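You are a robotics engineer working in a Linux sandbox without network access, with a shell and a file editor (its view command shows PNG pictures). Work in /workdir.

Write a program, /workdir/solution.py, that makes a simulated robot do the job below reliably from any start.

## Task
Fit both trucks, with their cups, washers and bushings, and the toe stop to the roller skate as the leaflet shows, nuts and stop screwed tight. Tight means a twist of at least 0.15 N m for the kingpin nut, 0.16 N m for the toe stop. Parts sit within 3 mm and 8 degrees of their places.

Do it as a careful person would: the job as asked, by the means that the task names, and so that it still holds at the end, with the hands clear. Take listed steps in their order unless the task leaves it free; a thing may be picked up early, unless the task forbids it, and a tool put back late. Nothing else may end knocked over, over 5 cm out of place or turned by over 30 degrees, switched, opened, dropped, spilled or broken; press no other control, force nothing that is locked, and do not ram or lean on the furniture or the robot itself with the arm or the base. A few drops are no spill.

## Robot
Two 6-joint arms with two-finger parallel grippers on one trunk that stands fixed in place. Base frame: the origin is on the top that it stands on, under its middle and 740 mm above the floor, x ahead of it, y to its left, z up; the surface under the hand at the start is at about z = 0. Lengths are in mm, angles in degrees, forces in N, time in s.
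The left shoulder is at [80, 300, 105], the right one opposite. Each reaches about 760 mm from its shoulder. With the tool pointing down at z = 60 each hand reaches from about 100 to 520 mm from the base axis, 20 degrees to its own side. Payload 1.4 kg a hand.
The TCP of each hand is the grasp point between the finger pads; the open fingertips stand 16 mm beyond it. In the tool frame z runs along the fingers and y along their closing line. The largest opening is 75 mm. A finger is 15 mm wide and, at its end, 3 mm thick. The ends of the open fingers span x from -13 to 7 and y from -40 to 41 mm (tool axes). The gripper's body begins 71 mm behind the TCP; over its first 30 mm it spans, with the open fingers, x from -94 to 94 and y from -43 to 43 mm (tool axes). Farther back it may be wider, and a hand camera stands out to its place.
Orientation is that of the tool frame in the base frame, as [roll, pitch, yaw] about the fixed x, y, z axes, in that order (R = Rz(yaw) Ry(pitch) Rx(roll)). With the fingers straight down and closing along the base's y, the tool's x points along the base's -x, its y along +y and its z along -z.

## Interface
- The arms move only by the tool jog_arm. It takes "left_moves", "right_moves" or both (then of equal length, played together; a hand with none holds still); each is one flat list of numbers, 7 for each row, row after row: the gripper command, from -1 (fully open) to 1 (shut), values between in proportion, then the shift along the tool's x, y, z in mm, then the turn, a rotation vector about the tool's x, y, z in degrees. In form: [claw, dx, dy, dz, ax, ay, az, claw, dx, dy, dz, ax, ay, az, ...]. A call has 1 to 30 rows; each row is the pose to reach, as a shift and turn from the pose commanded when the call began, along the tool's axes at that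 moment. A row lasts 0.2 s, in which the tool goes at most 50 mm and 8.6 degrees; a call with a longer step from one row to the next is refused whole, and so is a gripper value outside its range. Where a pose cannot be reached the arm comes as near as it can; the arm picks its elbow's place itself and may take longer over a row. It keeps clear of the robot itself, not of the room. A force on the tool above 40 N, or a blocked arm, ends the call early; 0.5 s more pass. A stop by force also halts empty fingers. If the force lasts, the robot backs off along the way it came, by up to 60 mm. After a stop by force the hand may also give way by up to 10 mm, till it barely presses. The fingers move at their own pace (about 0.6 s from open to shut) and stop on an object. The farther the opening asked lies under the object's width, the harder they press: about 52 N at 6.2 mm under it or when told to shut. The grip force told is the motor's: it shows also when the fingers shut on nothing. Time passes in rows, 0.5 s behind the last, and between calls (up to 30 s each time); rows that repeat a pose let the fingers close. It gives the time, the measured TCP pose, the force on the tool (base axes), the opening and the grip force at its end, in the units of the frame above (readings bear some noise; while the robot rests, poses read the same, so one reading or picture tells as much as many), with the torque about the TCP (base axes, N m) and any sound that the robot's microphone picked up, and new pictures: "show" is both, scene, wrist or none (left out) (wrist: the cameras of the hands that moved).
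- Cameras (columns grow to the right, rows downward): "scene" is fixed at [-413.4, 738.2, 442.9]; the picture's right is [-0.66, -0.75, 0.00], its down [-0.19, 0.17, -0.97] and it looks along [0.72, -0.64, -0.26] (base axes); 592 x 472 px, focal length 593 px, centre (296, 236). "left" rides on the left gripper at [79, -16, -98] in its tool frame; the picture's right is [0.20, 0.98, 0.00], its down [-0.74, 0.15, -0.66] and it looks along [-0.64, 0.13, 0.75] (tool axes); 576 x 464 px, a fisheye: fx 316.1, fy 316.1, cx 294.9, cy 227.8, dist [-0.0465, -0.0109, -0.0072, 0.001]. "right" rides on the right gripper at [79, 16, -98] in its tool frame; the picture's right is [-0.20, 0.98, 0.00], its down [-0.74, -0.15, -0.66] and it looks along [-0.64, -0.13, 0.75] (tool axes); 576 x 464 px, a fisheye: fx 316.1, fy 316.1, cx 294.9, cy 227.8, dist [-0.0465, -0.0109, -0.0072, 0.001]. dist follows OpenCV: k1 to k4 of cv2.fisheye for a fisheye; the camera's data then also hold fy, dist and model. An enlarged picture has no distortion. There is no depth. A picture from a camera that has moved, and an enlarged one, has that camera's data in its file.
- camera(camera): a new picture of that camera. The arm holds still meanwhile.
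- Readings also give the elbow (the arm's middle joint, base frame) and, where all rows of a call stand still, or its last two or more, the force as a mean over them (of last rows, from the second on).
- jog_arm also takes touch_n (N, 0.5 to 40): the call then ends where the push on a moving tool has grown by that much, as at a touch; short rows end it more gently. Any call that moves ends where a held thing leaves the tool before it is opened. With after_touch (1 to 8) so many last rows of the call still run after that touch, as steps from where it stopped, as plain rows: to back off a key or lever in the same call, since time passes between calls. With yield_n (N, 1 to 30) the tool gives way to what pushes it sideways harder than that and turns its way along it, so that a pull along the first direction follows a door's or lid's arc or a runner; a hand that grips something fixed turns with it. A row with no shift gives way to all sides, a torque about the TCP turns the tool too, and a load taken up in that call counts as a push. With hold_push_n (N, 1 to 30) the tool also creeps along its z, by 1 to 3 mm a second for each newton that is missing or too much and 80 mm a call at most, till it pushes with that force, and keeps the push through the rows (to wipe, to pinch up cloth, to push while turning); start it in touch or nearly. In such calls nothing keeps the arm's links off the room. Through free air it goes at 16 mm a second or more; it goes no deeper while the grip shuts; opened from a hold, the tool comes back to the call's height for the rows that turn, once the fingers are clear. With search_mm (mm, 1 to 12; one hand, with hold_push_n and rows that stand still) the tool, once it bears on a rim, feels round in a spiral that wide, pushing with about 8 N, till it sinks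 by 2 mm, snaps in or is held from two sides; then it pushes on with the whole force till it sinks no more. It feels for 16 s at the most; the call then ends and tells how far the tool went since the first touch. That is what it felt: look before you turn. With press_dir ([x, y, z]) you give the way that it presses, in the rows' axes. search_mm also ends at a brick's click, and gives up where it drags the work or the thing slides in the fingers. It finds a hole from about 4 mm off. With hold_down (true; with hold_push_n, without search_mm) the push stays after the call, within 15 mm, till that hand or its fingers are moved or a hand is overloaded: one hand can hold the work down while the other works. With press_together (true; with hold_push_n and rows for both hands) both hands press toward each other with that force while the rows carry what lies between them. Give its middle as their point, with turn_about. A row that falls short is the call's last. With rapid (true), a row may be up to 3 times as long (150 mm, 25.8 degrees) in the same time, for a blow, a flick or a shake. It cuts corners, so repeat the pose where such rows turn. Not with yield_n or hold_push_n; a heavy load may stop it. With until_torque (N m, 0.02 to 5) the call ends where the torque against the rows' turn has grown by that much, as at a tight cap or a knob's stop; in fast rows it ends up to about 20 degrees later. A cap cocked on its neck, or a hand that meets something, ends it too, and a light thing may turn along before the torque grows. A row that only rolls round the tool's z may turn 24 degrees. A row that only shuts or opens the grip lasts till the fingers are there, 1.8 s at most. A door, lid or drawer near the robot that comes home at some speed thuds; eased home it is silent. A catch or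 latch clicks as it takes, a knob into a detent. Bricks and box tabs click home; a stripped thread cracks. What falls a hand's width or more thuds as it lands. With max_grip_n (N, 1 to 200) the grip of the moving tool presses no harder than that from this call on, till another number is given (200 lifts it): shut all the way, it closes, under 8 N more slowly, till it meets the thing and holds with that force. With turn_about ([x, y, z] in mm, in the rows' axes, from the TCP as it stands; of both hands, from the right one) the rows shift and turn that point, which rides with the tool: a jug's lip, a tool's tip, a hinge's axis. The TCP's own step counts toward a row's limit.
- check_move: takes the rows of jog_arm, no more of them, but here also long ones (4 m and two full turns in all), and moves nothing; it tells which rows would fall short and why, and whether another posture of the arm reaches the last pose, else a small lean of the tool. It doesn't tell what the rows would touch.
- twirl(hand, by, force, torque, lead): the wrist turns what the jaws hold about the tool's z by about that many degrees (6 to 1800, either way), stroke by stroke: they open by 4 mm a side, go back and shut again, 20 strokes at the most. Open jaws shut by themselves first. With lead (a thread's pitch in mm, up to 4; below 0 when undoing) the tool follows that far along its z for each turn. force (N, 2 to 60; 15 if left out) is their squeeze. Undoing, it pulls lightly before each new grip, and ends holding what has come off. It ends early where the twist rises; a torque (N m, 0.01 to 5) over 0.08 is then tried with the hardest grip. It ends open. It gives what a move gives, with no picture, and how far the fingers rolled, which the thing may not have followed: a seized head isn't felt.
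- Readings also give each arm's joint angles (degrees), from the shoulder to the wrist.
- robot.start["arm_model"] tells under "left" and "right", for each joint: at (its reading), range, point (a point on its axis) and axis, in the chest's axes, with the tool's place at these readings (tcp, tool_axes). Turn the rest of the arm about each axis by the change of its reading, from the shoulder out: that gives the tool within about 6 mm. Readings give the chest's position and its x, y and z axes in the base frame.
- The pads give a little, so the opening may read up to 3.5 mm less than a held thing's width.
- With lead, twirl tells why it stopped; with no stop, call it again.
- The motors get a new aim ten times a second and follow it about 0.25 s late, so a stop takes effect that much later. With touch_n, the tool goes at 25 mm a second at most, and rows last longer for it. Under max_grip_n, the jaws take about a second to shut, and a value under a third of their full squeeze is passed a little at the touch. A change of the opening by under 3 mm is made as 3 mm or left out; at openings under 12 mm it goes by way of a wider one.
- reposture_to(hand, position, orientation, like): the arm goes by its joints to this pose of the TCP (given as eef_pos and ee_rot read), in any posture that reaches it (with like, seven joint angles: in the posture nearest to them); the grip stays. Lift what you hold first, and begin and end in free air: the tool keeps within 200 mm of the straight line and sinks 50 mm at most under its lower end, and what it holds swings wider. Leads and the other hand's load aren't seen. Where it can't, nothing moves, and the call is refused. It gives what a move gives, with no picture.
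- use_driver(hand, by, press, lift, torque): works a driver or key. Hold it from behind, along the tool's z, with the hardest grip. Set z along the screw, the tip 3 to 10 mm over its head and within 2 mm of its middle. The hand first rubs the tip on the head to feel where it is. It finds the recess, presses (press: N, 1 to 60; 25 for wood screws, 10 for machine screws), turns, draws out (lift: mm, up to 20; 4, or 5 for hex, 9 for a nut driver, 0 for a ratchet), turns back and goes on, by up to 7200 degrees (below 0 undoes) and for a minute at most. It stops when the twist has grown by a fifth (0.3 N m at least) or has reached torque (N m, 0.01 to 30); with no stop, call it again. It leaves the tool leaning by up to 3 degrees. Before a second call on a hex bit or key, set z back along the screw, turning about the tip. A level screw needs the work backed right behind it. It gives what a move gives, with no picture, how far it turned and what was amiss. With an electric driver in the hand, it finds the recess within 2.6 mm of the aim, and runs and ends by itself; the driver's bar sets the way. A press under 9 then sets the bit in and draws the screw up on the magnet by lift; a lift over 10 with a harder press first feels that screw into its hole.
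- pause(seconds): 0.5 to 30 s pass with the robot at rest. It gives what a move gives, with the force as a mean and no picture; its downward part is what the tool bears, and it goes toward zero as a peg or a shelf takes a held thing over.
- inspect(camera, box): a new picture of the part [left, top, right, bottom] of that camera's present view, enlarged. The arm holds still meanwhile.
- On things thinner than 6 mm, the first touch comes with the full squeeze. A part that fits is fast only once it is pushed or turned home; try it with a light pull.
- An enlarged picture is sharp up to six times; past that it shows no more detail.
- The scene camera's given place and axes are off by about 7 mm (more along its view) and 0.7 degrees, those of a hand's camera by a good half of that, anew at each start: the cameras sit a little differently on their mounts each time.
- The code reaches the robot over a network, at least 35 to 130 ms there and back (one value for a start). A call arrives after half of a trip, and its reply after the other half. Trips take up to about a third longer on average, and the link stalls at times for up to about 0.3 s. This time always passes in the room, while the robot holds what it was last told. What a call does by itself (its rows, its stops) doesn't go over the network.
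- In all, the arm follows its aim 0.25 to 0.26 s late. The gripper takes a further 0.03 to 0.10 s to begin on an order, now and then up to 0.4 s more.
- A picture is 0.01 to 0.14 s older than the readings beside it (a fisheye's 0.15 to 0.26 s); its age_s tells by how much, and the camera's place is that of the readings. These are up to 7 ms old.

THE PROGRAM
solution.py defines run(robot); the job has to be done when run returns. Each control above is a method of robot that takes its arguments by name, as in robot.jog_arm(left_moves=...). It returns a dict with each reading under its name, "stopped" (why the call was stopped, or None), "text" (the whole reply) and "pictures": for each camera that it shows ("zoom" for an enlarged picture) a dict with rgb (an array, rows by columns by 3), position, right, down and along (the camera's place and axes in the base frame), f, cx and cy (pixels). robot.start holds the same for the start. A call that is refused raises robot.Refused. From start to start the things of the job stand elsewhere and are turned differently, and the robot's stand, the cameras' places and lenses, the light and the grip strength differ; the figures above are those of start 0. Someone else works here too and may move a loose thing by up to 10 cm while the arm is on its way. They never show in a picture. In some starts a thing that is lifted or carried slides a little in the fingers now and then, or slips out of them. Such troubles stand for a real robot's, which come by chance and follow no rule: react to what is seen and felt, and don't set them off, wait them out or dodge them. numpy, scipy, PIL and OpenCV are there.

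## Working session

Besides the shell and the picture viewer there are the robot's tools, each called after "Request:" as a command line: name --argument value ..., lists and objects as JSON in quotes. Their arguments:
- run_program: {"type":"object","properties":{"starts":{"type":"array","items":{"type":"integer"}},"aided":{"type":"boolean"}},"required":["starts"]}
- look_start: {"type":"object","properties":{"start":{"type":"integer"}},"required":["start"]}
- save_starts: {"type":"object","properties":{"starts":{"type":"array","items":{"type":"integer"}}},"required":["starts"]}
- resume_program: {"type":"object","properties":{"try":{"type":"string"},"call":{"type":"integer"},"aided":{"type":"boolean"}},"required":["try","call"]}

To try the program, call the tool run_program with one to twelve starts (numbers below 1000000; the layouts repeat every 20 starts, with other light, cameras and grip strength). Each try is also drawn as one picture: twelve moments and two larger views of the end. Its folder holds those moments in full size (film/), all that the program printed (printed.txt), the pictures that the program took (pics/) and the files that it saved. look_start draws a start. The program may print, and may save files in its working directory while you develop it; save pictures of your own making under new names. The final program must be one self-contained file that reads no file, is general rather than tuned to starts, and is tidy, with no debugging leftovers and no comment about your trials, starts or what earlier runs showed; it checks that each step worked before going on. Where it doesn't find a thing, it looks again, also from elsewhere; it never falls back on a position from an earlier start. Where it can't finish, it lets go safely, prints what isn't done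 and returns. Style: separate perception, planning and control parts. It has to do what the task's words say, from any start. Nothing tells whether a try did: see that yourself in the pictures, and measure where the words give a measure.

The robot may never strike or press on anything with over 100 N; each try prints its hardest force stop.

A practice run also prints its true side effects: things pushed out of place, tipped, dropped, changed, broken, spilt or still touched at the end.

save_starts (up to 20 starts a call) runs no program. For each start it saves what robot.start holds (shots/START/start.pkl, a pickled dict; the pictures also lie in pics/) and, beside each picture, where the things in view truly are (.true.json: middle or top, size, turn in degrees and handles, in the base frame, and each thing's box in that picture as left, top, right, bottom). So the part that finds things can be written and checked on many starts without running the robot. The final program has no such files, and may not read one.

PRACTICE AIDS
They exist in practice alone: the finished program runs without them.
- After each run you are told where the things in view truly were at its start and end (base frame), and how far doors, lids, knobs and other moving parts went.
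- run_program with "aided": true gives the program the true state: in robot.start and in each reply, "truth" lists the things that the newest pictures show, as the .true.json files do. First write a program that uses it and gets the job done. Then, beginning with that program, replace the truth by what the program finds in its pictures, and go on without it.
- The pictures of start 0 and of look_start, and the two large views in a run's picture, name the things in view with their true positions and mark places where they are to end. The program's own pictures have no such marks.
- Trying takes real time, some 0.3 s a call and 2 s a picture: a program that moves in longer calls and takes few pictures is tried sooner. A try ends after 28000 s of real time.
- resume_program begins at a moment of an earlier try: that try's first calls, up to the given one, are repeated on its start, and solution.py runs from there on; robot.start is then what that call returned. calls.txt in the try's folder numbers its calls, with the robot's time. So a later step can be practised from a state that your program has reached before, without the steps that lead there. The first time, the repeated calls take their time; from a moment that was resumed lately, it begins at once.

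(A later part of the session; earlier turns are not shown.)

```bash
cd /workdir && ls && wc src/*.py x2.py x3.py x4.py dev/*.py && cat src/a_geometry.py src/b_shapes.py
```

```text
dev
env.py
mk.sh
mont.py
nn.sh
old
pics
res8.pkl
runs
shots
skate.pkl
skate2.pkl
solution.py
src
start0
t1.py
t2.py
t3.py
truckviews.pkl
x2.py
x3.py
x4.py
  252  1282  9241 src/a_geometry.py
  109   792  5783 src/b_shapes.py
  250  1570 11942 src/c_robot.py
  275  1778 14142 src/d_fit.py
  116   655  5835 src/e_world.py
  104   602  5128 src/f_space.py
  173  1168  8921 src/g_plan.py
   88   487  4567 src/h_rig.py
   73   257  5593 x2.py
   36    93  2316 x3.py
   23    71  1277 x4.py
  113   330  6181 dev/base0.py
   40   154  2656 dev/bundle.py
    4     8   184 dev/cp.py
   51   129  3363 dev/explore.py
   30    91  1869 dev/fake.py
   38   129  2111 dev/hooks.py
    9    32   545 dev/lag.py
   22    82  1246 dev/load.py
   25    64  1201 dev/rec.py
   18    49  1331 dev/viz.py
 1849  9823 95432 total
"""Fits the trucks and the toe stop to a roller skate with two arms.

Lengths are in mm and angles in degrees. A pose is a 4 x 4 matrix, and a twist is a
rotation vector followed by a shift. The file has five parts: geometry, the shapes
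of the job, perception, planning and control.
"""
import itertools

import cv2
import numpy as np
from scipy.linalg import block_diag
from scipy.spatial import ConvexHull
from scipy.spatial.transform import Rotation

# ======================================================================================
# Geometry
# ======================================================================================

EX, EY, EZ = np.eye(3)
DEG = np.pi / 180


def norm(v):
    return np.linalg.norm(v, axis=-1)


def unit(v):
    v = np.asarray(v, float)
    return v / np.maximum(norm(v)[..., None], 1e-12)


def angle_between(a, b):
    return np.arccos(np.clip((unit(a) * unit(b)).sum(-1), -1, 1)) / DEG


def rot(vector):
    return Rotation.from_rotvec(np.asarray(vector, float) * DEG).as_matrix()


def rotvec(R):
    return Rotation.from_matrix(R).as_rotvec() / DEG


def rot_onto(a, b):
    """The smallest rotation that takes direction a to direction b."""
    axis = np.cross(unit(a), unit(b))
    if norm(axis) < 1e-9:
        axis = np.cross(a, EX if abs(unit(a)[0]) < 0.9 else EY)
    return rot(unit(axis) * angle_between(a, b))


def pose(R, p=(0, 0, 0)):
    T = np.zeros(np.broadcast_shapes(np.shape(R)[:-2], np.shape(p)[:-1]) + (4, 4))
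    T[..., :3, :3], T[..., :3, 3], T[..., 3, 3] = R, p, 1
    return T


def shift(p):
    return pose(np.eye(3), p)


def turn(vector, about=(0, 0, 0)):
    R = rot(vector)
    return pose(R, about - R @ np.asarray(about, float))


def inverse(T):
    R = np.swapaxes(T[..., :3, :3], -1, -2)
    return pose(R, -(R @ T[..., :3, 3:])[..., 0])


def apply(T, points):
    return np.asarray(points, float) @ T[:3, :3].T + T[:3, 3]


def from_twist(v):
    v = np.asarray(v, float)
    return pose(rot(v[..., :3]), v[..., 3:])


def to_twist(T):
    return np.concatenate([rotvec(T[..., :3, :3]), T[..., :3, 3]], -1)


def heading(degrees):
    a = np.asarray(degrees, float) * DEG
    return np.stack([np.cos(a), np.sin(a), np.zeros_like(a)], -1)


def spread(a, b, step):
    """Evenly spaced points on the line from a to b, and the line's direction at each."""
    count = int(norm(b - a) / step + 0.5)
    t = (np.arange(count)[:, None] + 0.5) / max(count, 1)
    return a + t * (b - a), np.tile(unit(b - a), (count, 1))


class Lathe:
    """A solid of revolution about z.

    The profile lists (r, z) counter-clockwise. Of its corners, those in `rims` show as
    lines on the surface; the others show only where they bound the outline.
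    """

    def __init__(self, paint, profile, rims=(), at=np.eye(4), weight=1.0):
        self.paint, self.rims, self.at, self.weight = paint, rims, at, weight
        self.profile = np.array(profile, float)
        run = np.diff(self.profile, axis=0)
        self.normals = unit(np.c_[run[:, 1], -run[:, 0]])
        r, z = self.profile.T
        self.middle = EZ * (z.min() + z.max()) / 2
        self.bound = np.hypot(r, z - self.middle[2]).max()

    def edges(self, eye, step):
        P, N = self.profile, self.normals
        side, bearing = np.hypot(*eye[:2]) + 1e-9, np.arctan2(eye[1], eye[0])
        level = N[:, 0] * P[:-1, 0] + N[:, 1] * (P[:-1, 1] - eye[2])
        found = []
        for i, (r, z) in enumerate(P[:-1]):
            if r > 0:
                a = np.linspace(0, 2 * np.pi, max(int(2 * np.pi * r / step), 8), endpoint=False)
                before, after = (N[k, 0] * side * np.cos(a) > level[k] for k in (i - 1, i))
                out = heading((a[before | after if i in self.rims else before ^ after] + bearing) / DEG)
                found.append((out * r + EZ * z, out[:, [1, 0, 2]] * [-1, 1, 0]))
            if abs(level[i]) < abs(N[i, 0]) * side:
                half = np.arccos(level[i] / (N[i, 0] * side))
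                for out in heading(np.array([bearing - half, bearing + half]) / DEG):
                    found.append(spread(out * r + EZ * z, out * P[i + 1, 0] + EZ * P[i + 1, 1], step))
        return found

    def depth(self, eye, rays):
        nearest = np.full(len(rays), np.inf)
        dd, od, oo = (rays[:, :2] ** 2).sum(1), rays[:, :2] @ eye[:2], eye[:2] @ eye[:2]
        dz = rays[:, 2]
        with np.errstate(all="ignore"):
            for (r0, z0), (r1, z1) in zip(self.profile, self.profile[1:]):
                if z0 == z1:
                    t = (z0 - eye[2]) / dz
                    rr = oo + t * (2 * od + t * dd)
                    hits = [(t, (rr - r0 * r0) * (rr - r1 * r1) <= 0)]
                else:
                    k = (r1 - r0) / (z1 - z0)
                    r = r0 + k * (eye[2] - z0)
                    a, b = dd - (k * dz) ** 2, od - r * k * dz
                    root = np.sqrt(b * b - a * (oo - r * r))
                    hits = [(t, (eye[2] + t * dz - z0) * (eye[2] + t * dz - z1) <= 0)
                            for t in ((-b - root) / a, (root - b) / a)]
                for t, inside in hits:
                    nearest = np.where(inside & (t > 0) & (t < nearest), t, nearest)
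        return nearest


class Block:
    """The convex hull of some corners. Folds sharper than `crease` degrees show as lines."""

    def __init__(self, paint, corners, crease=60.0, at=np.eye(4), weight=1.0):
        self.paint, self.at, self.weight = paint, at, weight
        self.corners = np.array(corners, float)
        hull = ConvexHull(self.corners)
        self.planes = np.unique(hull.equations.round(6), axis=0)
        self.folds = []
        for i, (triangle, neighbours) in enumerate(zip(hull.simplices, hull.neighbors)):
            for k, j in enumerate(neighbours):
                bend = angle_between(hull.equations[i, :3], hull.equations[j, :3])
                if i < j and bend > 0.5:
                    ends = self.corners[np.delete(triangle, k)]
                    self.folds.append((ends, hull.equations[[i, j]], bend > crease))
        self.middle = self.corners.mean(0)
        self.bound = norm(self.corners - self.middle).max()

    def edges(self, eye, step):
        found = []
        for ends, planes, sharp in self.folds:
            facing = (planes[:, :3] @ eye + planes[:, 3] > 0).sum()
            if facing == 1 or (sharp and facing == 2):
                found.append(spread(*ends, step))
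        return found

    def depth(self, eye, rays):
        slope = rays @ self.planes[:, :3].T
        with np.errstate(all="ignore"):
            t = -(self.planes[:, :3] @ eye + self.planes[:, 3]) / slope
        enter = np.where(slope < 0, t, -np.inf).max(1)
        leave = np.where(slope >= 0, t, np.inf).min(1)
        return np.where((enter <= leave) & (enter > 0), enter, np.inf)


def prism(outline, bottom, top):
    return [(x, y, z) for x, y in outline for z in (bottom, top)]


def box(low, high):
    return list(itertools.product(*zip(low, high)))


def rod(radius, bottom, top):
    return [(0, bottom), (radius, bottom), (radius, top), (0, top)]


def ring(outer, inner, bottom, top, bevel, mouth):
    """The profile of a ring with bevelled edges outside and inside."""
    return [(inner + mouth, bottom), (outer - bevel, bottom), (outer, bottom + bevel), (outer, top - bevel),
            (outer - bevel, top), (inner + mouth, top), (inner, top - mouth), (inner, bottom + mouth),
            (inner + mouth, bottom)]


def rounded(corners, cuts):
    """A polygon with arcs that begin `cuts` before its corners."""
    corners, outline = np.array(corners, float), []
    for before, corner, after, cut in zip(np.roll(corners, 1, 0), corners, np.roll(corners, -1, 0), cuts):
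        a, b = unit(before - corner), unit(after - corner)
        bulge = 2 * np.sin(angle_between(a, b) * DEG / 2)
        outline += [corner + cut * ((1 - t) ** 2 * a + t * t * b) / ((1 - t) ** 2 + bulge * t * (1 - t) + t * t)
                    for t in np.linspace(0, 1, 5 if cut else 1)]
    return outline


def beads(a, b, radius):
    """Spheres (x, y, z, radius) that cover a capsule."""
    count = int(norm(np.subtract(a, b)) / max(radius, 3)) + 2
    return np.c_[np.linspace(a, b, count), np.full(count, radius)]


def place_beads(T, spheres):
    return spheres[:, :3] @ np.swapaxes(T[..., :3, :3], -1, -2) + T[..., None, :3, 3]


def slab(T, low, high):
    return T @ shift(np.add(low, high) / 2), np.subtract(high, low) / 2


def drum(T, radius, bottom, top):
    return T @ shift(EZ * (bottom + top) / 2), (radius, (top - bottom) / 2)


class Frame:
    """A pose relative to a parent frame. With a covariance, fits may move it."""

    def __init__(self, T, sigma=None, parent=None):
        self.parent = parent
        self.expect(T, sigma)

    def expect(self, T, sigma):
        """Sets the pose, and how far it may be off: six deviations or a covariance."""
        self.T, self.prior = T.copy(), T.copy()
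        self.cov = np.diag(np.square(sigma)) if np.ndim(sigma) == 1 else sigma

    def chain(self):
        return [self] + (self.parent.chain() if self.parent else [])

    @property
    def world(self):
        return self.parent.world @ self.T if self.parent else self.T


# ======================================================================================
# The shapes of the job. The world frame is the board's: the table top under its middle.
# ======================================================================================

ORIGIN = np.eye(4)
MAT_HALF, MAT_TOP = np.array([130.0, 330.0]), 12.0
SKATE = shift((0, 5, 202.8))
LEAFLET = pose(rot([0, 32, 0]), (157, 0, 0))
PINS = [SKATE @ shift((0, y, 0)) for y in (34, -34)]
SOCKETS = [SKATE @ shift((0, y, 0)) for y in (70, -70)]
BOSS = SKATE @ shift((0, -106, 0))
PIN_TOP, SOCKET_TOP, BOSS_TOP = 49.7, 7.0, 24.0
WASHER_PEGS = [shift((-95, y, 0)) for y in (300, 245, -245, -300)]
TRUCK_PEGS = [shift((45, y, 0)) for y in (222, -222)]
STOP_HOLDER = shift((-95, -174, 0))


def floor_level(p):
    return MAT_TOP * (np.abs(np.asarray(p)[..., :2]) < MAT_HALF).all(-1)


def mirrored(half):
    return half + [(-x, y) for x, y in half[::-1]]


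BENCH_SHAPE = [
    Block("wood", box((-500, -900, -30), (400, 900, 0)), weight=0),
    Block("mat", box((*-MAT_HALF, 0), (*MAT_HALF, MAT_TOP))),
    Block("black", prism(rounded(mirrored([(59, -77), (59, 108.5)]), [4] * 4), MAT_TOP, 21.5), crease=99),
    Block("any", box((0, 76, 0), (30, 500, 302)), at=LEAFLET, weight=0),
    Lathe("wood", ring(14, 5, MAT_TOP, 29.5, 0.4, 0.4), (6,), STOP_HOLDER),
    *[Lathe("wood", [(0, 12), (7.5, 12), (7.5, 22), (3.5, 22), (3.5, 28), (1.5, 31), (0, 31)], at=T, weight=0)
      for T in WASHER_PEGS],
    *[Lathe("wood", [(0, 12), (11, 12), (11, 30), (4, 30), (4, 38), (2, 41), (0, 41)], at=T, weight=0)
      for T in TRUCK_PEGS],
]
SOLE_OUTLINE = mirrored([(15, -106), (36, -88), (44, -50), (34, 85), (18, 105)])
SKATE_SHAPE = [
    Block("black", prism(rounded(mirrored([(12.1, -120), (25.8, -70.5), (20.7, 87.8)]), [7, 0, 7, 7, 0, 7]), -8, 0),
          crease=99, at=SKATE, weight=0.5),
    Block("black", prism(rounded(mirrored([(25.8, -70.5), (20.7, 87.8)]), [0, 7, 7, 0]), -6.1, -1),
          crease=99, at=SKATE, weight=0.5),
    Block("sole", prism(SOLE_OUTLINE, -26, -6.15), at=SKATE, weight=0),
    Block("teal", prism(SOLE_OUTLINE, -50, -26) + box((-32, 5, -165), (32, 90, -160)), at=SKATE, weight=0),
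    Lathe("steel", ring(10.5, 4.2, -0.5, BOSS_TOP, 0.5, 1), (2, 6), BOSS),
    *[Lathe("steel", ring(11.25, 7.9, -0.5, SOCKET_TOP, 0.5, 1), (2, 6), T) for T in SOCKETS],
    *[Lathe("steel", [(0, 0), (8.5, 0), (8.5, 4.05), (3.78, 4.05), (3.78, PIN_TOP - 1), (2.8, PIN_TOP),
                      (0, PIN_TOP)], (2, 3), T) for T in PINS],
]

FLOORS = [slab(ORIGIN, (-700, -900, -50), (500, 900, 0)), slab(ORIGIN, (*-MAT_HALF, -50), (*MAT_HALF, MAT_TOP))]
FIXTURES = [
    slab(ORIGIN, (-59, -77, 0), (59, 109, 22)),
    slab(ORIGIN, (380, -900, 0), (500, 900, 900)),
    slab(ORIGIN, (-500, -700, 0), (500, -578, 900)),
    slab(ORIGIN, (-500, 560, 0), (500, 900, 70)),
    slab(LEAFLET, (-3, 73, 0), (100, 503, 305)),
    slab(SKATE, (-26, -120, -10), (26, 88, 0)),
    slab(SKATE, (-45, -106, -85), (45, 106, -6)),
    slab(SKATE, (-38, -20, -190), (38, 100, -80)),
    drum(BOSS, 10.5, -5, BOSS_TOP),
    drum(STOP_HOLDER, 14, 0, 30),
    *[drum(T, 11.3, -5, SOCKET_TOP) for T in SOCKETS],
    *[drum(T, 4, -5, PIN_TOP) for T in PINS],
    *[drum(T, 7.5, 0, 31) for T in WASHER_PEGS],
    *[drum(T, radius, 0, top) for T in TRUCK_PEGS for radius, top in ((12, 30), (4.5, 42))],
]


class Kind:
    """A kind of loose part. Its z points up when it is fitted, and its origin is its middle.

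    The fingers close on `radius`, and stay above `grip_floor` so that they don't meet the skate.
    """

    def __init__(self, name, shape, radius, half, grip_floor, two_sided=False):
        self.name, self.shape, self.two_sided = name, shape, two_sided
        self.radius, self.half, self.grip_floor = radius, half, grip_floor
        self.bulk = [drum(ORIGIN, radius, -half, half)]
        self.guards = []
        self.beads = np.array([[0, 0, 0, np.hypot(radius, half)]])


CUP = Kind("cup", [Lathe("steel", [(0, -7.9), (7.05, -7.9), (7.6, -7.35), (7.6, 7.35), (7.05, 7.9), (5.75, 7.9),
                                   (4.5, 6.65), (4.5, -5), (0, -5)], (3, 6))], 7.6, 7.9, 0.6)
WASHER = Kind("washer", [Lathe("steel", ring(12, 4.6, -1.2, 1.2, 0.4, 0.3), (3,))], 12, 1.2, -6, True)
BUSHING = Kind("bushing", [Lathe("yellow", ring(10.5, 4.5, -6, 6, 0.7, 0.7), (6, 7))], 10.5, 6, -3.5, True)
NUT = Kind("nut", [Lathe("yellow", ring(10.95, 4.3, -5.5, 5.5, 0.4, 0.5), (6, 7))], 11, 5.5, -3, True)
STOP = Kind("toe stop", [
    Lathe("pink", [(0, -5.1), (11.8, -5.1), (19, -1), (19, 15.3), (17.9, 17.9), (15.3, 19), (0, 19)], (2,)),
    Lathe("steel", [(0, -19), (2.9, -19), (3.9, -18), (3.9, -5.1), (0, -5.1)])], 19, 19, 3)

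AXLE = pose(rot([-90, 0, 0]), (24, 0, 9.2))
WHEELS = [AXLE @ shift(EZ * along) for along in (-55, 55)]
PIVOT = np.array([36, 0, -17.8])
PIVOT_BLOCK = (24, -5.5, -1.5), (39.2, 5.5, 9.7)
TRUCK = Kind("truck", [
    Lathe("steel", ring(13, 5.9, -2.6, 2.6, 0.3, 0.3), (3, 6)),
    Lathe("steel", [(0, -38.7), (4.65, -38.7), (7.9, -10), (7.9, 10), (4.65, 38.7), (0, 38.7)], at=AXLE),
    Lathe("steel", rod(4, 0, 17), at=shift(PIVOT)),
    Block("steel", box((9, -7.5, -2.4), (26, 7.5, 2.4)), weight=0.5),
    Block("steel", box(*PIVOT_BLOCK), weight=0.5),
    *[Lathe("pink", [(0, -9), (14.9, -9), (14.9, -15), (23.85, -15), (27, -11.85), (27, 11.85), (23.85, 15),
                     (14.9, 15), (14.9, 9), (0, 9)], (2, 7), T) for T in WHEELS]], 7.9, 2.6, 3.6)
TRUCK.guards = TRUCK.bulk = [*[drum(T, 27, -15, 15) for T in WHEELS], drum(AXLE, 7.5, -40, 40),
                             drum(ORIGIN, 13, -2.6, 2.6), drum(shift(PIVOT), 4, 0, 20), slab(ORIGIN, *PIVOT_BLOCK)]
TRUCK.beads = np.array([(24, -55, 9, 30), (24, 55, 9, 30), (0, 0, 0, 14), (30, 0, -3, 20)], float)
```

```bash
cd /workdir && cat src/c_robot.py src/d_fit.py
```

```text
# ======================================================================================
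# The robot: kinematics, outer shape, and the error of its readings
# ======================================================================================

SIDES = {"left": 1, "right": -1}
JOINT_LOW = np.array([-148, -88, 2, -88, 2, -118.0])
JOINT_HIGH = np.array([173, 118, 175, 88, 178, 118.0])
UPPER_ARM, FOREARM, WRIST_LINK = 264.0, (245.0, 0.0, 60.0), 74.0
FLANGE = pose(rot([0, 90, 0]), [166.25, 0, -44])


def shoulder(side):
    return np.array([60, 300 * side, 105.1])


def link_poses(side, q):
    """Poses of the five links and the tool, for joint angles of shape (..., 6)."""
    q = np.asarray(q, float)
    joints = ((shoulder(side), -side * EZ, 0), ((20, 0, 0), EY, 0), ((0, 0, UPPER_ARM), EY, 90),
              (FOREARM, EY, 0), ((WRIST_LINK, 0, 0), side * EZ, 90), ((0, 0, 0), -side * EX, 0))
    T, links = np.eye(4), []
    for i, (origin, axis, zero) in enumerate(joints):
        T = T @ pose(rot((q[..., i, None] - zero) * axis), origin)
        links.append(T)
    return links[:5] + [T @ FLANGE]


def forward(side, q):
    return link_poses(side, q)[-1]


def backward(side, T):
    """Joint angles for tool poses of shape (..., 4, 4); beyond the limits where there are none."""
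    flange = T @ inverse(FLANGE)
    wrist = flange[..., :3, 3] - shoulder(side)
    swing = np.arctan2(wrist[..., 1], wrist[..., 0])
    R = rot(-swing[..., None] / DEG * EZ) @ flange[..., :3, :3]
    pitch = np.arctan2(-R[..., 2, 0], R[..., 0, 0])
    out = norm(wrist[..., :2]) - 20 - WRIST_LINK * np.cos(pitch)
    up = wrist[..., 2] + WRIST_LINK * np.sin(pitch)
    span = np.hypot(out, up)
    cosine = (UPPER_ARM ** 2 + span ** 2 - np.dot(FOREARM, FOREARM)) / (2 * UPPER_ARM * span)
    lean = np.arctan2(out, up) - np.arccos(np.clip(cosine, -1, 1))
    droop = np.arctan2(FOREARM[2], FOREARM[0]) - np.arctan2(
        up - UPPER_ARM * np.cos(lean), out - UPPER_ARM * np.sin(lean))
    q = np.stack([-side * swing, lean, droop - lean + np.pi / 2, pitch - droop,
                  np.pi / 2 + side * np.arcsin(np.clip(R[..., 1, 0], -1, 1)),
                  side * np.arctan2(R[..., 1, 2], R[..., 1, 1])], -1) / DEG
    return np.where((np.abs(cosine) < 0.995)[..., None], q, JOINT_LOW - 90)


def slack(q):
    """How far the joints are from their nearest limit."""
    return np.minimum(q - JOINT_LOW, JOINT_HIGH - q).min(-1)


def aim(bearing, lean, roll=0.0):
    """Tool axes with the fingers leaning `lean` from straight down toward `bearing`."""
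    bearing, lean, roll = (np.asarray(a, float)[..., None] for a in (bearing, lean, roll))
    return rot(bearing * EZ) @ rot((180 - lean) * EY) @ rot(roll * EZ)


LINK_BEADS = [
    np.r_[beads((0, 0, -80), (0, 0, -50), 40), beads((20, -15, 0), (20, 15, 0), 46)],
    np.r_[beads((0, 0, 50), (0, 0, 220), 40), beads((0, -15, 264), (0, 15, 264), 46)],
    np.r_[beads((60, 0, 60), (215, 0, 60), 30), beads((245, -12, 60), (245, 12, 60), 36)],
    beads((55, 0, 55), (74, 0, 60), 40),
    beads((0, 0, 20), (30, 0, 0), 32),
]
MAST = [drum(shift((10, 0, 0)), 50, 0, 90), drum(pose(rot([0, -21, 0]), (27, 0, 70)), 22, 0, 520),
        slab(ORIGIN, (-190, -70, 560), (-50, 70, 720))]

WIDE_OPEN = 75.0
PAD = np.array([0, 0, 10.5])
TIP_CORNERS = np.array([(6, 0, 16), (-6.6, 0, 16)])
# Each section of a finger is its z, the x of its back and of its front, and its thickness.
FINGER_SECTIONS = [(14.6, -7.5, 6.1, 3), (11, -10.5, 6, 3.8), (7, -14, 6, 4.6), (2, -18.5, 6, 5.6),
                   (-4, -24, 6, 6.8), (-11, -31, 6.5, 9), (-20, -39, 7, 13), (-33, -53, 8, 19), (-52, -90, 10, 28)]
FINGER_KNUCKLE = [(5.8, 1.05, -9.4), (5.8, 7.35, -9.4), (-28.5, 1.05, -9.4), (-28.5, 5.2, -9.4)]
FINGER_SHAPES = {sign: [
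    Block("finger", np.multiply(corners, (1, sign, 1)), crease=179, weight=weight) for corners, weight in (
        (FINGER_KNUCKLE + [(x, y, 15.3) for x in (6, -6.6) for y in (-0.2, 3)], 1),
        (FINGER_KNUCKLE + [(5.4, 3.45, -57), (5.4, 27.4, -57), (-70.7, 3.45, -57), (-70.7, 17, -57)], 1),
        (box((-90, 2, -75), (9, 32, -50)), 0))] for sign in (-1, 1)}
PALM_SHAPE = [Block("finger", box((-94, -50, -100), (11, 50, -66)), weight=0),
              Lathe("finger", rod(34, -210, -100), at=shift((-44, 0, 0)), weight=0)]
CAMERA_SHAPE = [Block("finger", box((-16, -16, -26), (16, 16, -0.5)), weight=0)]


def hand_beads(side, gap):
    """Spheres that cover the gripper and its camera, in the tool's axes."""
    lens = np.array([83, -17 * side, -103])
    rows = [beads((-44, 0, -105), (-44, 0, -150), 36), beads(lens, lens + (3, 0, -3), 21),
            beads(lens, (-15, 0, -118), 9)]
    rows += [beads((x, -34, -82), (x, 34, -82), 18) for x in (-80, -56, -32, -8)]
    for sign in (-1, 1):
        for z, back, front, thick in FINGER_SECTIONS:
            r = thick / 2
            rows.append(beads((back + r, sign * (gap / 2 + r), z), (front - r, sign * (gap / 2 + r), z), r))
    return np.concatenate(rows)


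def coarse(spheres):
    return spheres[(spheres[:, 3] > 4) | (np.arange(len(spheres)) % 5 == 0)]


def weight_moments(side, q):
    """The moment of the arm's own weight about each joint, roughly, in N m."""
    links = link_poses(side, q)
    weights = ((1, (0, 0, 150), 14), (2, (130, 0, 50), 10), (3, (60, 0, 50), 5), (5, (-40, 0, -110), 8))
    moments = []
    for joint, axis in enumerate((2, 1, 1, 1, 2, 0)):
        hinge = links[min(joint, 4)]
        lever = sum(newtons * (links[k][..., :3, :] @ np.r_[p, 1] - hinge[..., :3, 3])
                    for k, p, newtons in weights if k >= joint)
        moments.append((np.cross(lever, -EZ) * hinge[..., :3, axis]).sum(-1) / 1000)
    return np.stack(moments, -1)


class Calibration:
    """A Kalman filter for where the hands truly are, given what the motors read.

    The state has rows of six: the pose of the robot in the world, then for each arm the errors
    of its stand and of its tool, and joint errors that are constant, grow with the angle, grow
    with the weight borne, follow the backlash, or hold only near the present posture.
    """

    ROBOT_SIGMA = [(0.1, 0.1, 2, 20, 20, 0.5)]
    ARM_SIGMA = [(0.2, 0.2, 0.1, 1.5, 1.5, 1.5), (0.4, 0.4, 0.4, 1, 1, 1), (1, 1, 1, 2, 2, 3),
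                 (0.3, 0.3, 0.3, 0.5, 0.5, 0.5), (0.01, 0.1, 0.1, 0.5, 0.5, 0.5),
                 (0.15, 0.03, 0.03, 0.1, 0.15, 0.15), (0.1, 0.08, 0.08, 0.2, 0.25, 0.3)]
    FLOOR = np.diag(np.square([0.06, 0.06, 0.06, 0.25, 0.25, 0.25]))
    NEARBY = 25.0

    def __init__(self):
        self.origin = ORIGIN
        self.sigma = np.ravel(self.ROBOT_SIGMA + 2 * self.ARM_SIGMA)
        self.state, self.cov = np.zeros(len(self.sigma)), np.diag(self.sigma ** 2)

    @property
    def base(self):
        return from_twist(self.state[:6]) @ self.origin

    def _entries(self, side):
        return np.r_[0:6, 6 * len(self.ARM_SIGMA) * (side < 0) + np.arange(6, 6 + 6 * len(self.ARM_SIGMA))]

    def tool_pose(self, side, q, backlash, change=0.0):
        state = self.state[self._entries(side)] + change
        robot, stand, tool, zero, gain, sag, play, near = np.moveaxis(state.reshape(state.shape[:-1] + (-1, 6)), -2, 0)
        q = q + zero + gain * (q - (20, 25, 80, 45, 90, 0)) / 60 + sag * weight_moments(side, q) + play * backlash + near
        stand = shift(shoulder(side)) @ from_twist(stand) @ shift(-shoulder(side))
        return from_twist(robot) @ self.origin @ stand @ forward(side, q) @ from_twist(tool)

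    def expect(self, side, q, backlash):
        """The tool's pose, its slopes along the state, and its covariance."""
        entries = self._entries(side)
        T = self.tool_pose(side, q, backlash, 1e-3 * np.eye(len(entries) + 1)[:, 1:])
        J = np.zeros((6, len(self.state)))
        J[:, entries] = to_twist(inverse(T[0]) @ T[1:]).T / 1e-3
        return T[0], J, J @ self.cov @ J.T + self.FLOOR

    def learn(self, side, q, backlash, seen, seen_cov):
        """Takes over a tool pose that a fit has found, starting from the expected one."""
        T, J, cov = self.expect(side, q, backlash)
        gain = self.cov @ J.T @ np.linalg.inv(cov)
        self.state = self.state + gain @ to_twist(inverse(T) @ seen)
        self.cov = self.cov - gain @ (cov - seen_cov) @ gain.T

    def travel(self, side, degrees):
        """Forgets what held only near the former posture."""
        near, kept = self._entries(side)[-6:], np.exp(-degrees / self.NEARBY)
        self.state[near] *= kept
        self.cov[near] *= kept
        self.cov[:, near] *= kept
        self.cov[near, near] += (1 - kept ** 2) * self.sigma[near] ** 2


def read_pose(reply, name):
    R = Rotation.from_euler("xyz", reply[name + "_ee_rot"], degrees=True).as_matrix()
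    return pose(R, reply[name + "_eef_pos"])


def camera_pose(data):
    R = Rotation.from_matrix(np.transpose([data["right"], data["down"], data["along"]])).as_matrix()
    return pose(R, data["position"])


class Arm:
    """What is known of one arm. `goal` is the commanded pose, in the terms of the readings."""

    def __init__(self, name, start, calibration):
        self.name, self.side, self.calibration = name, SIDES[name], calibration
        self.goal, self.opening, self.squeeze = read_pose(start, name), WIDE_OPEN, None
        self.backlash, self.lag = np.zeros(6), np.zeros(6)
        self.tool = Frame(ORIGIN)
        self.camera = Frame(inverse(self.goal) @ camera_pose(start["pictures"][name]), parent=self.tool)
        self.lens, self.cast = Lens(start["pictures"][name]), np.zeros(2)
        self.fingers = {sign: Frame(ORIGIN, parent=self.tool) for sign in (-1, 1)}
        self.q, self.held = backward(self.side, self.goal), None
        self.read(start)

    def read(self, reply):
        q = backward(self.side, read_pose(reply, self.name))
        self.gap = reply[self.name + "_finger_gap"]
        self.force, self.torque = (np.array(reply[self.name + key]) for key in ("_ft_force", "_wrist_torque"))
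        self.calibration.travel(self.side, max(np.abs(q - self.q).max() - 1, 0.2))
        self.q = q
        self.refresh()

    def refresh(self):
        T, _, cov = self.calibration.expect(self.side, self.q, self.backlash)
        self.tool.expect(T, cov)
        for sign, finger in self.fingers.items():
            finger.T = shift(EY * sign * self.gap / 2)

    def learn(self, fit):
        self.calibration.learn(self.side, self.q, self.backlash, self.tool.T, fit.covariance(self.tool))

    def true_pose(self, q):
        return self.calibration.tool_pose(self.side, q, self.backlash)

    def solve(self, T):
        """The joint readings at which the tool truly has the poses T."""
        q = backward(self.side, inverse(self.calibration.base) @ T)
        for _ in range(3):
            q = np.clip(q, JOINT_LOW - 15, JOINT_HIGH + 15)
            q = backward(self.side, forward(self.side, q) @ inverse(self.true_pose(q)) @ T)
        return q

    def scene(self):
        return [(PALM_SHAPE, self.tool), (CAMERA_SHAPE, self.camera),
                *[(FINGER_SHAPES[sign], finger) for sign, finger in self.fingers.items()]]

    def hand(self, gap=None):
        """Spheres that cover the hand and what it holds."""
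        spheres = hand_beads(self.side, self.gap if gap is None else gap)
        if self.held is None:
            return spheres
        load = self.held.kind.beads
        return np.r_[spheres, np.c_[place_beads(self.held.frame.T, load), load[:, 3]]]

    def body(self, q):
        """Spheres that cover the whole arm in the world, at one posture or several."""
        links = [self.calibration.base @ T for T in link_poses(self.side, np.atleast_2d(q))[:5]]
        links.append(self.true_pose(np.atleast_2d(q)))
        return np.concatenate([np.c_[centres, group[:, 3]]
                               for T, group in zip(links, LINK_BEADS + [coarse(self.hand())])
                               for centres in place_beads(T, group)])


# ======================================================================================
# Perception
# ======================================================================================

MAT_COLOUR = (-0.055, 0.115)


def ramp(x, zero, one):
    return np.clip((x - zero) / (one - zero), 0, 1)


def likeness(paint, rg, gb, grey):
    """How well colours (log red/green, log green/blue, brightness) suit a paint, from 0 to 1."""
    if paint == "yellow":
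        return ramp(gb - 0.5 * rg, 0.38, 0.6) * ramp(rg, -0.15, -0.03)
    if paint == "pink":
        return ramp(rg - gb, 0.2, 0.45) * ramp(gb, 0.05, -0.05)
    if paint == "teal":
        return ramp(rg, -0.17, -0.3)
    if paint == "mat":
        return ramp(rg - 0.4 * gb, -0.02, -0.06) * ramp(rg, -0.26, -0.18) * ramp(gb, 0.4, 0.28)
    if paint == "wood":
        return ramp(rg + gb, 0.18, 0.36) * ramp(gb, 0.08, 0.18) * ramp(gb - 0.5 * rg, 0.6, 0.4)
    if paint == "sole":
        return ramp(gb, 0.04, 0.12) * ramp(gb, 0.6, 0.45) * ramp(rg, -0.12, -0.04) * ramp(grey, 40, 70)
    plain = ramp(np.hypot(rg - 0.03, gb - 0.06), 0.5, 0.25)
    if paint == "white":
        return plain * ramp(grey, 40, 80) * ramp(rg - 0.4 * gb, -0.11, -0.06) * ramp(rg + gb, 0.48, 0.36)
    if paint in ("black", "finger"):
        return plain * ramp(grey, 170, 100)
    if paint == "steel":
        return np.maximum(plain, 0.5)
    return np.ones_like(rg)


class Lens:
    """Maps between points in the camera's axes and pixels."""

    def __init__(self, data):
        self.focal = np.array([data["f"], data.get("fy", data["f"])], float)
        self.centre = np.array([data["cx"], data["cy"]], float) - 0.5
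        self.size = np.array(data["rgb"].shape[1::-1])
        self.dist = data["dist"] if data.get("model") == "fisheye" else None

    def _bend(self, theta):
        return theta * np.polyval(np.r_[self.dist[::-1], 1], theta ** 2)

    def pixels(self, X):
        if self.dist is None:
            return self.centre + self.focal * X[..., :2] / np.maximum(X[..., 2:], 1e-3)
        side = norm(X[..., :2])[..., None] + 1e-9
        theta = np.minimum(np.arctan2(side, X[..., 2:]), 1.4)
        return self.centre + self.focal * self._bend(theta) * X[..., :2] / side

    def rays(self, uv):
        xy = (np.asarray(uv, float) - self.centre) / self.focal
        if self.dist is None:
            return unit(np.concatenate([xy, np.ones_like(xy[..., :1])], -1))
        table = np.linspace(0, 1.4, 1000)
        theta = np.interp(norm(xy), self._bend(table), table)[..., None]
        return np.concatenate([unit(xy) * np.sin(theta), np.cos(theta)], -1)

    def shows(self, X, margin=4):
        uv = self.pixels(X)
        inside = ((uv > margin) & (uv < self.size - 1 - margin)).all(-1) & (X[..., 2] > 0)
        return inside if self.dist is None else inside & (unit(X)[..., 2] > 0.6)


class Picture(Lens):
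    """A picture with the frame of its camera and that camera's colour cast."""

    def __init__(self, data, camera, cast=(0.0, 0.0)):
        super().__init__(data)
        self.camera, self.cast = camera, cast
        self.rgb = cv2.GaussianBlur(np.asarray(data["rgb"], np.float32), (0, 0), 0.8)

    def colours(self, rgb):
        logs = np.log(rgb + 8)
        return (logs[..., 0] - logs[..., 1] - self.cast[0],
                logs[..., 1] - logs[..., 2] - self.cast[1], rgb.mean(-1))

    def sample(self, uv):
        uv = uv.astype(np.float32)
        return cv2.remap(self.rgb, uv[..., 0], uv[..., 1], cv2.INTER_LINEAR,
                         borderMode=cv2.BORDER_REPLICATE)

    def project(self, points):
        return self.pixels(apply(inverse(self.camera.world), points))

    def on_level(self, uv, z):
        """Where the rays of these pixels meet the level plane at height z."""
        C = self.camera.world
        rays = self.rays(uv) @ C[:3, :3].T
        return C[:3, 3] + rays * (z - C[2, 3]) / np.minimum(rays[..., 2:], -1e-3)


def solids_of(scene):
    """A scene lists (shape, frame), and a shape lists solids."""
    return [(solid, frame, frame.world @ solid.at) for shape, frame in scene for solid in shape]


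def cast_rays(solids, eye, rays):
    """Depth and index of the first solid that each ray meets (-1 for none)."""
    nearest, which = np.full(len(rays), np.inf), np.full(len(rays), -1)
    for index, (solid, _, T) in enumerate(solids):
        toward = apply(T, solid.middle) - eye
        near = np.flatnonzero(toward @ toward - (rays @ toward) ** 2 <= solid.bound ** 2)
        if len(near):
            depth = solid.depth((eye - T[:3, 3]) @ T[:3, :3], rays[near] @ T[:3, :3])
            closer = depth < nearest[near]
            nearest[near[closer]], which[near[closer]] = depth[closer], index
    return nearest, which


class Outline:
    """The edges that the `drawn` frames of a scene should show in a picture."""

    def __init__(self, picture, scene, drawn, spacing=6.0):
        self.picture, self.solids = picture, solids_of(scene)
        C = picture.camera.world
        eye, R = C[:3, 3], C[:3, :3]
        rows = [np.zeros((0, 7))]
        for index, (solid, frame, T) in enumerate(self.solids):
            if solid.weight > 0 and frame in drawn:
                local = (eye - T[:3, 3]) @ T[:3, :3]
                step = spacing * norm(local - solid.middle) / picture.focal[0]
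                rows += [np.c_[apply(T, points), along @ T[:3, :3].T, np.full(len(points), index)]
                         for points, along in solid.edges(local, step)]
        rows = np.concatenate(rows)
        rows = rows[picture.shows((rows[:, :3] - eye) @ R)]
        sight = rows[:, :3] - eye
        rows = rows[cast_rays(self.solids, eye, unit(sight))[0] > norm(sight) - 0.4]
        self.points, self.owner = rows[:, :3], rows[:, 6].astype(int)
        self.uv = picture.project(self.points)
        self.along = unit(picture.project(self.points + 0.01 * rows[:, 3:6]) - self.uv)
        self.across = self.along[:, ::-1] * [-1, 1]
        self.gain = np.stack([((picture.project(self.points + 0.01 * e) - self.uv) * self.across).sum(1)
                              for e in np.eye(3)], 1) / 0.01
        paints = np.array([solid.paint for solid, _, _ in self.solids] + ["any"])
        self.sides = [paints[cast_rays(self.solids, eye, picture.rays(self.uv + s * self.across) @ R.T)[1]]
                      for s in (-2.5, 2.5)]
        seam = (self.sides[0] == "finger") & (self.sides[1] == "finger")
        self.weight = np.array([solid.weight for solid, _, _ in self.solids])[self.owner] * ~seam

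    def of(self, frame):
        """Which edge points ride on this frame."""
        return np.array([frame in own.chain() for _, own, _ in self.solids])[self.owner]

    def jacobian(self, frames):
        blocks = []
        for frame in frames:
            W = frame.world
            sign = self.of(frame).astype(float) - (frame in self.picture.camera.chain())
            gain = self.gain @ W[:3, :3] * sign[:, None]
            blocks += [np.cross(apply(inverse(W), self.points), gain) * DEG, gain]
        return np.hstack(blocks)

    def sweep(self, reach):
        """The shift of the whole outline, up to `reach` pixels, at which it suits the picture best."""
        if len(self.uv) < 8:
            return np.zeros(2)
        coarseness = max(reach / 24, 1)
        small = cv2.resize(self.picture.rgb, None, fx=1 / coarseness, fy=1 / coarseness, interpolation=cv2.INTER_AREA)
        span, colours = int(reach / coarseness), self.picture.colours(small)
        slopes = np.stack(np.gradient(small, axis=(1, 0)), -1) / (2.5 + 0.04 * colours[2])[..., None, None]
        strength = norm(norm(slopes)) ** 2

        def shifted(layer, uv):
            u, v = np.clip(((uv + 0.5) / coarseness).astype(int), 0, np.array(layer.shape[::-1]) - 1).T
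            windows = np.lib.stride_tricks.sliding_window_view(np.pad(layer, span), (2 * span + 1,) * 2)
            return windows[v, u]

        merits = np.zeros((len(self.uv), 2 * span + 1, 2 * span + 1), np.float32)
        eighths = np.round(np.arctan2(self.across[:, 1], self.across[:, 0]) / np.pi * 8) % 8
        for eighth in np.unique(eighths):
            share = norm(slopes @ heading(22.5 * eighth)[:2]) ** 2 / (strength + 1e-6)
            layer = cv2.GaussianBlur(share ** 4 * strength / (strength + 1), (0, 0), 1.0)
            merits[eighths == eighth] = shifted(layer, self.uv[eighths == eighth])
        for paints, sign in zip(self.sides, (-2, 2)):
            for paint in set(paints) - {"any"}:
                beside = (self.uv + sign * coarseness * self.across)[paints == paint]
                merits[paints == paint] *= 0.3 + 0.7 * shifted(likeness(paint, *colours), beside)
        shifts = np.stack(np.meshgrid(*[np.arange(-span, span + 1)] * 2), -1)
        score = np.tensordot(self.weight, merits, 1) * (1 - 0.2 * (norm(shifts) / span) ** 2)
        return shifts.reshape(-1, 2)[score.argmax()] * coarseness

    def search(self, reach, keep=4):
        """Offsets (pixels) and merits of the best few edges across each model edge."""
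        if not len(self.uv):
            return np.zeros((0, keep)), np.zeros((0, keep))
        steps = np.arange(-reach - 4, reach + 5)
        line = self.uv[:, None] + steps[:, None] * self.across[:, None]
        left, mid, right = (self.picture.sample(line + s * self.along[:, None]) for s in (-1.5, 0, 1.5))
        rgb = (left + mid + right) / 3
        slope = norm(rgb[:, 4:-2] - rgb[:, 2:-4]) / 2
        askew = norm(right - left)[:, 4:-4] / 3
        before, here, after = slope[:, :-2], slope[:, 1:-1], slope[:, 2:]
        contrast = here / (1.2 + 0.02 * rgb[:, 4:-4].mean(-1))
        merit = (here > before) * (here >= after) * ramp(askew / (here + 1e-6), 0.7, 0.3)
        merit = merit * contrast ** 2 / (contrast ** 2 + 2) * (0.75 + 0.25 * np.minimum(contrast / 10, 1))
        colours = self.picture.colours(rgb)
        for first, second in set(zip(*self.sides)):
            rows = (self.sides[0] == first) & (self.sides[1] == second)
            one, two = ([c[rows, span] for c in colours] for span in (slice(1, -7), slice(7, -1)))
            for paint, other, own, beyond in ((first, second, one, two), (second, first, two, one)):
                merit[rows] *= 0.15 + 0.85 * likeness(paint, *own)
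                if paint != other and paint in ("yellow", "pink"):
                    merit[rows] *= 1 - 0.7 * likeness(paint, *beyond)
        offset = steps[4:-4] + 0.5 * (before - after) / np.minimum(before - 2 * here + after, -1e-6)
        best = np.argsort(-merit, axis=1)[:, :keep]
        return np.take_along_axis(offset, best, 1).clip(-999, 999), np.take_along_axis(merit, best, 1)


class Fit:
    """Moves frames until a scene's edges lie on those of the pictures.

    It first slides the outlines as a whole by up to `sweep` pixels. Each round then draws the
    edges anew, searches across them as far as `reaches` says, and solves from several seeds
    within the frames' covariances.
    """

    def __init__(self, pictures, scene, frames, drawn=None, sweep=0, reaches=(14, 5), seeds=12, spacing=6.0):
        self.frames = frames
        stiffness = block_diag(*[np.linalg.inv(frame.cov) for frame in frames])
        for reach in [None] * bool(sweep) + list(reaches):
            self.outlines = [Outline(picture, scene, drawn or frames, spacing) for picture in pictures]
            J = np.vstack([o.jacobian(frames) for o in self.outlines])
            strayed = np.concatenate([to_twist(inverse(f.prior) @ f.T) for f in frames])
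            if reach is None:
                offsets = np.concatenate([o.across @ o.sweep(sweep) for o in self.outlines])
                step = np.linalg.solve(J.T @ J + (len(J) + 1) * stiffness, offsets @ J)
            else:
                offsets, merits = (np.vstack(part) for part in zip(*[o.search(reach) for o in self.outlines]))
                weight = np.concatenate([o.weight for o in self.outlines])
                step = self._solve(J, offsets, merits, weight, stiffness, strayed, reach, seeds)
                seeds = max(seeds // 3, 1)
            for frame, twist in zip(frames, step.reshape(-1, 6)):
                frame.T = frame.T @ from_twist(twist)
        self.cov = np.linalg.inv(self.information + stiffness)

    def _solve(self, J, offsets, merits, weight, stiffness, strayed, reach, seeds):
        rng = np.random.default_rng(0)
        within = stiffness + J.T @ J / (max(len(J), 1) * (0.35 * reach) ** 2)
        x = rng.standard_normal((seeds, len(strayed))) @ np.linalg.cholesky(np.linalg.inv(within)).T
        x[:2] = 0
        first = np.full(seeds, max(reach / 6, 1.2))
        first[0] = max(reach / 2.5, 1.2)
        for t in np.r_[np.linspace(0, 1, 9), 1, 1]:
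            blur = (first ** (1 - t) * 0.8 ** t)[:, None]
            miss = offsets - (x @ J.T)[..., None]
            pull = merits * np.exp(-0.5 * (miss / blur[..., None]) ** 2)
            total = pull.sum(-1)
            trust = 0.5 * weight / (total + 0.3) / blur ** 2
            H = (J.T * (trust * total)[:, None]) @ J
            g = (trust * (pull * miss).sum(-1)) @ J - (x + strayed) @ stiffness
            x = x + np.linalg.solve(H + stiffness, g[..., None])[..., 0]
        score = 0.5 * np.log1p(total / 0.3) @ weight - 0.5 * ((x + strayed) @ stiffness * (x + strayed)).sum(1)
        best = score.argmax()
        self.information = H[best]
        hits = (merits * np.exp(-0.5 * (miss[best] / 1.3) ** 2)).max(-1)
        for outline, part in zip(self.outlines, np.split(hits, np.cumsum([len(o.uv) for o in self.outlines]))):
            outline.hits = part
        return x[best]

    def support(self, frame, view=None):
        """The share of this frame's edges that the pictures (or one of them) confirm."""
        outlines = self.outlines if view is None else [self.outlines[view]]
        hits = np.concatenate([(o.hits * o.weight)[o.of(frame)] for o in outlines])
        return hits.sum() / (sum(o.weight[o.of(frame)].sum() for o in outlines) + 5)

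    def covariance(self, frame):
        i = 6 * self.frames.index(frame)
        return self.cov[i:i + 6, i:i + 6]
```

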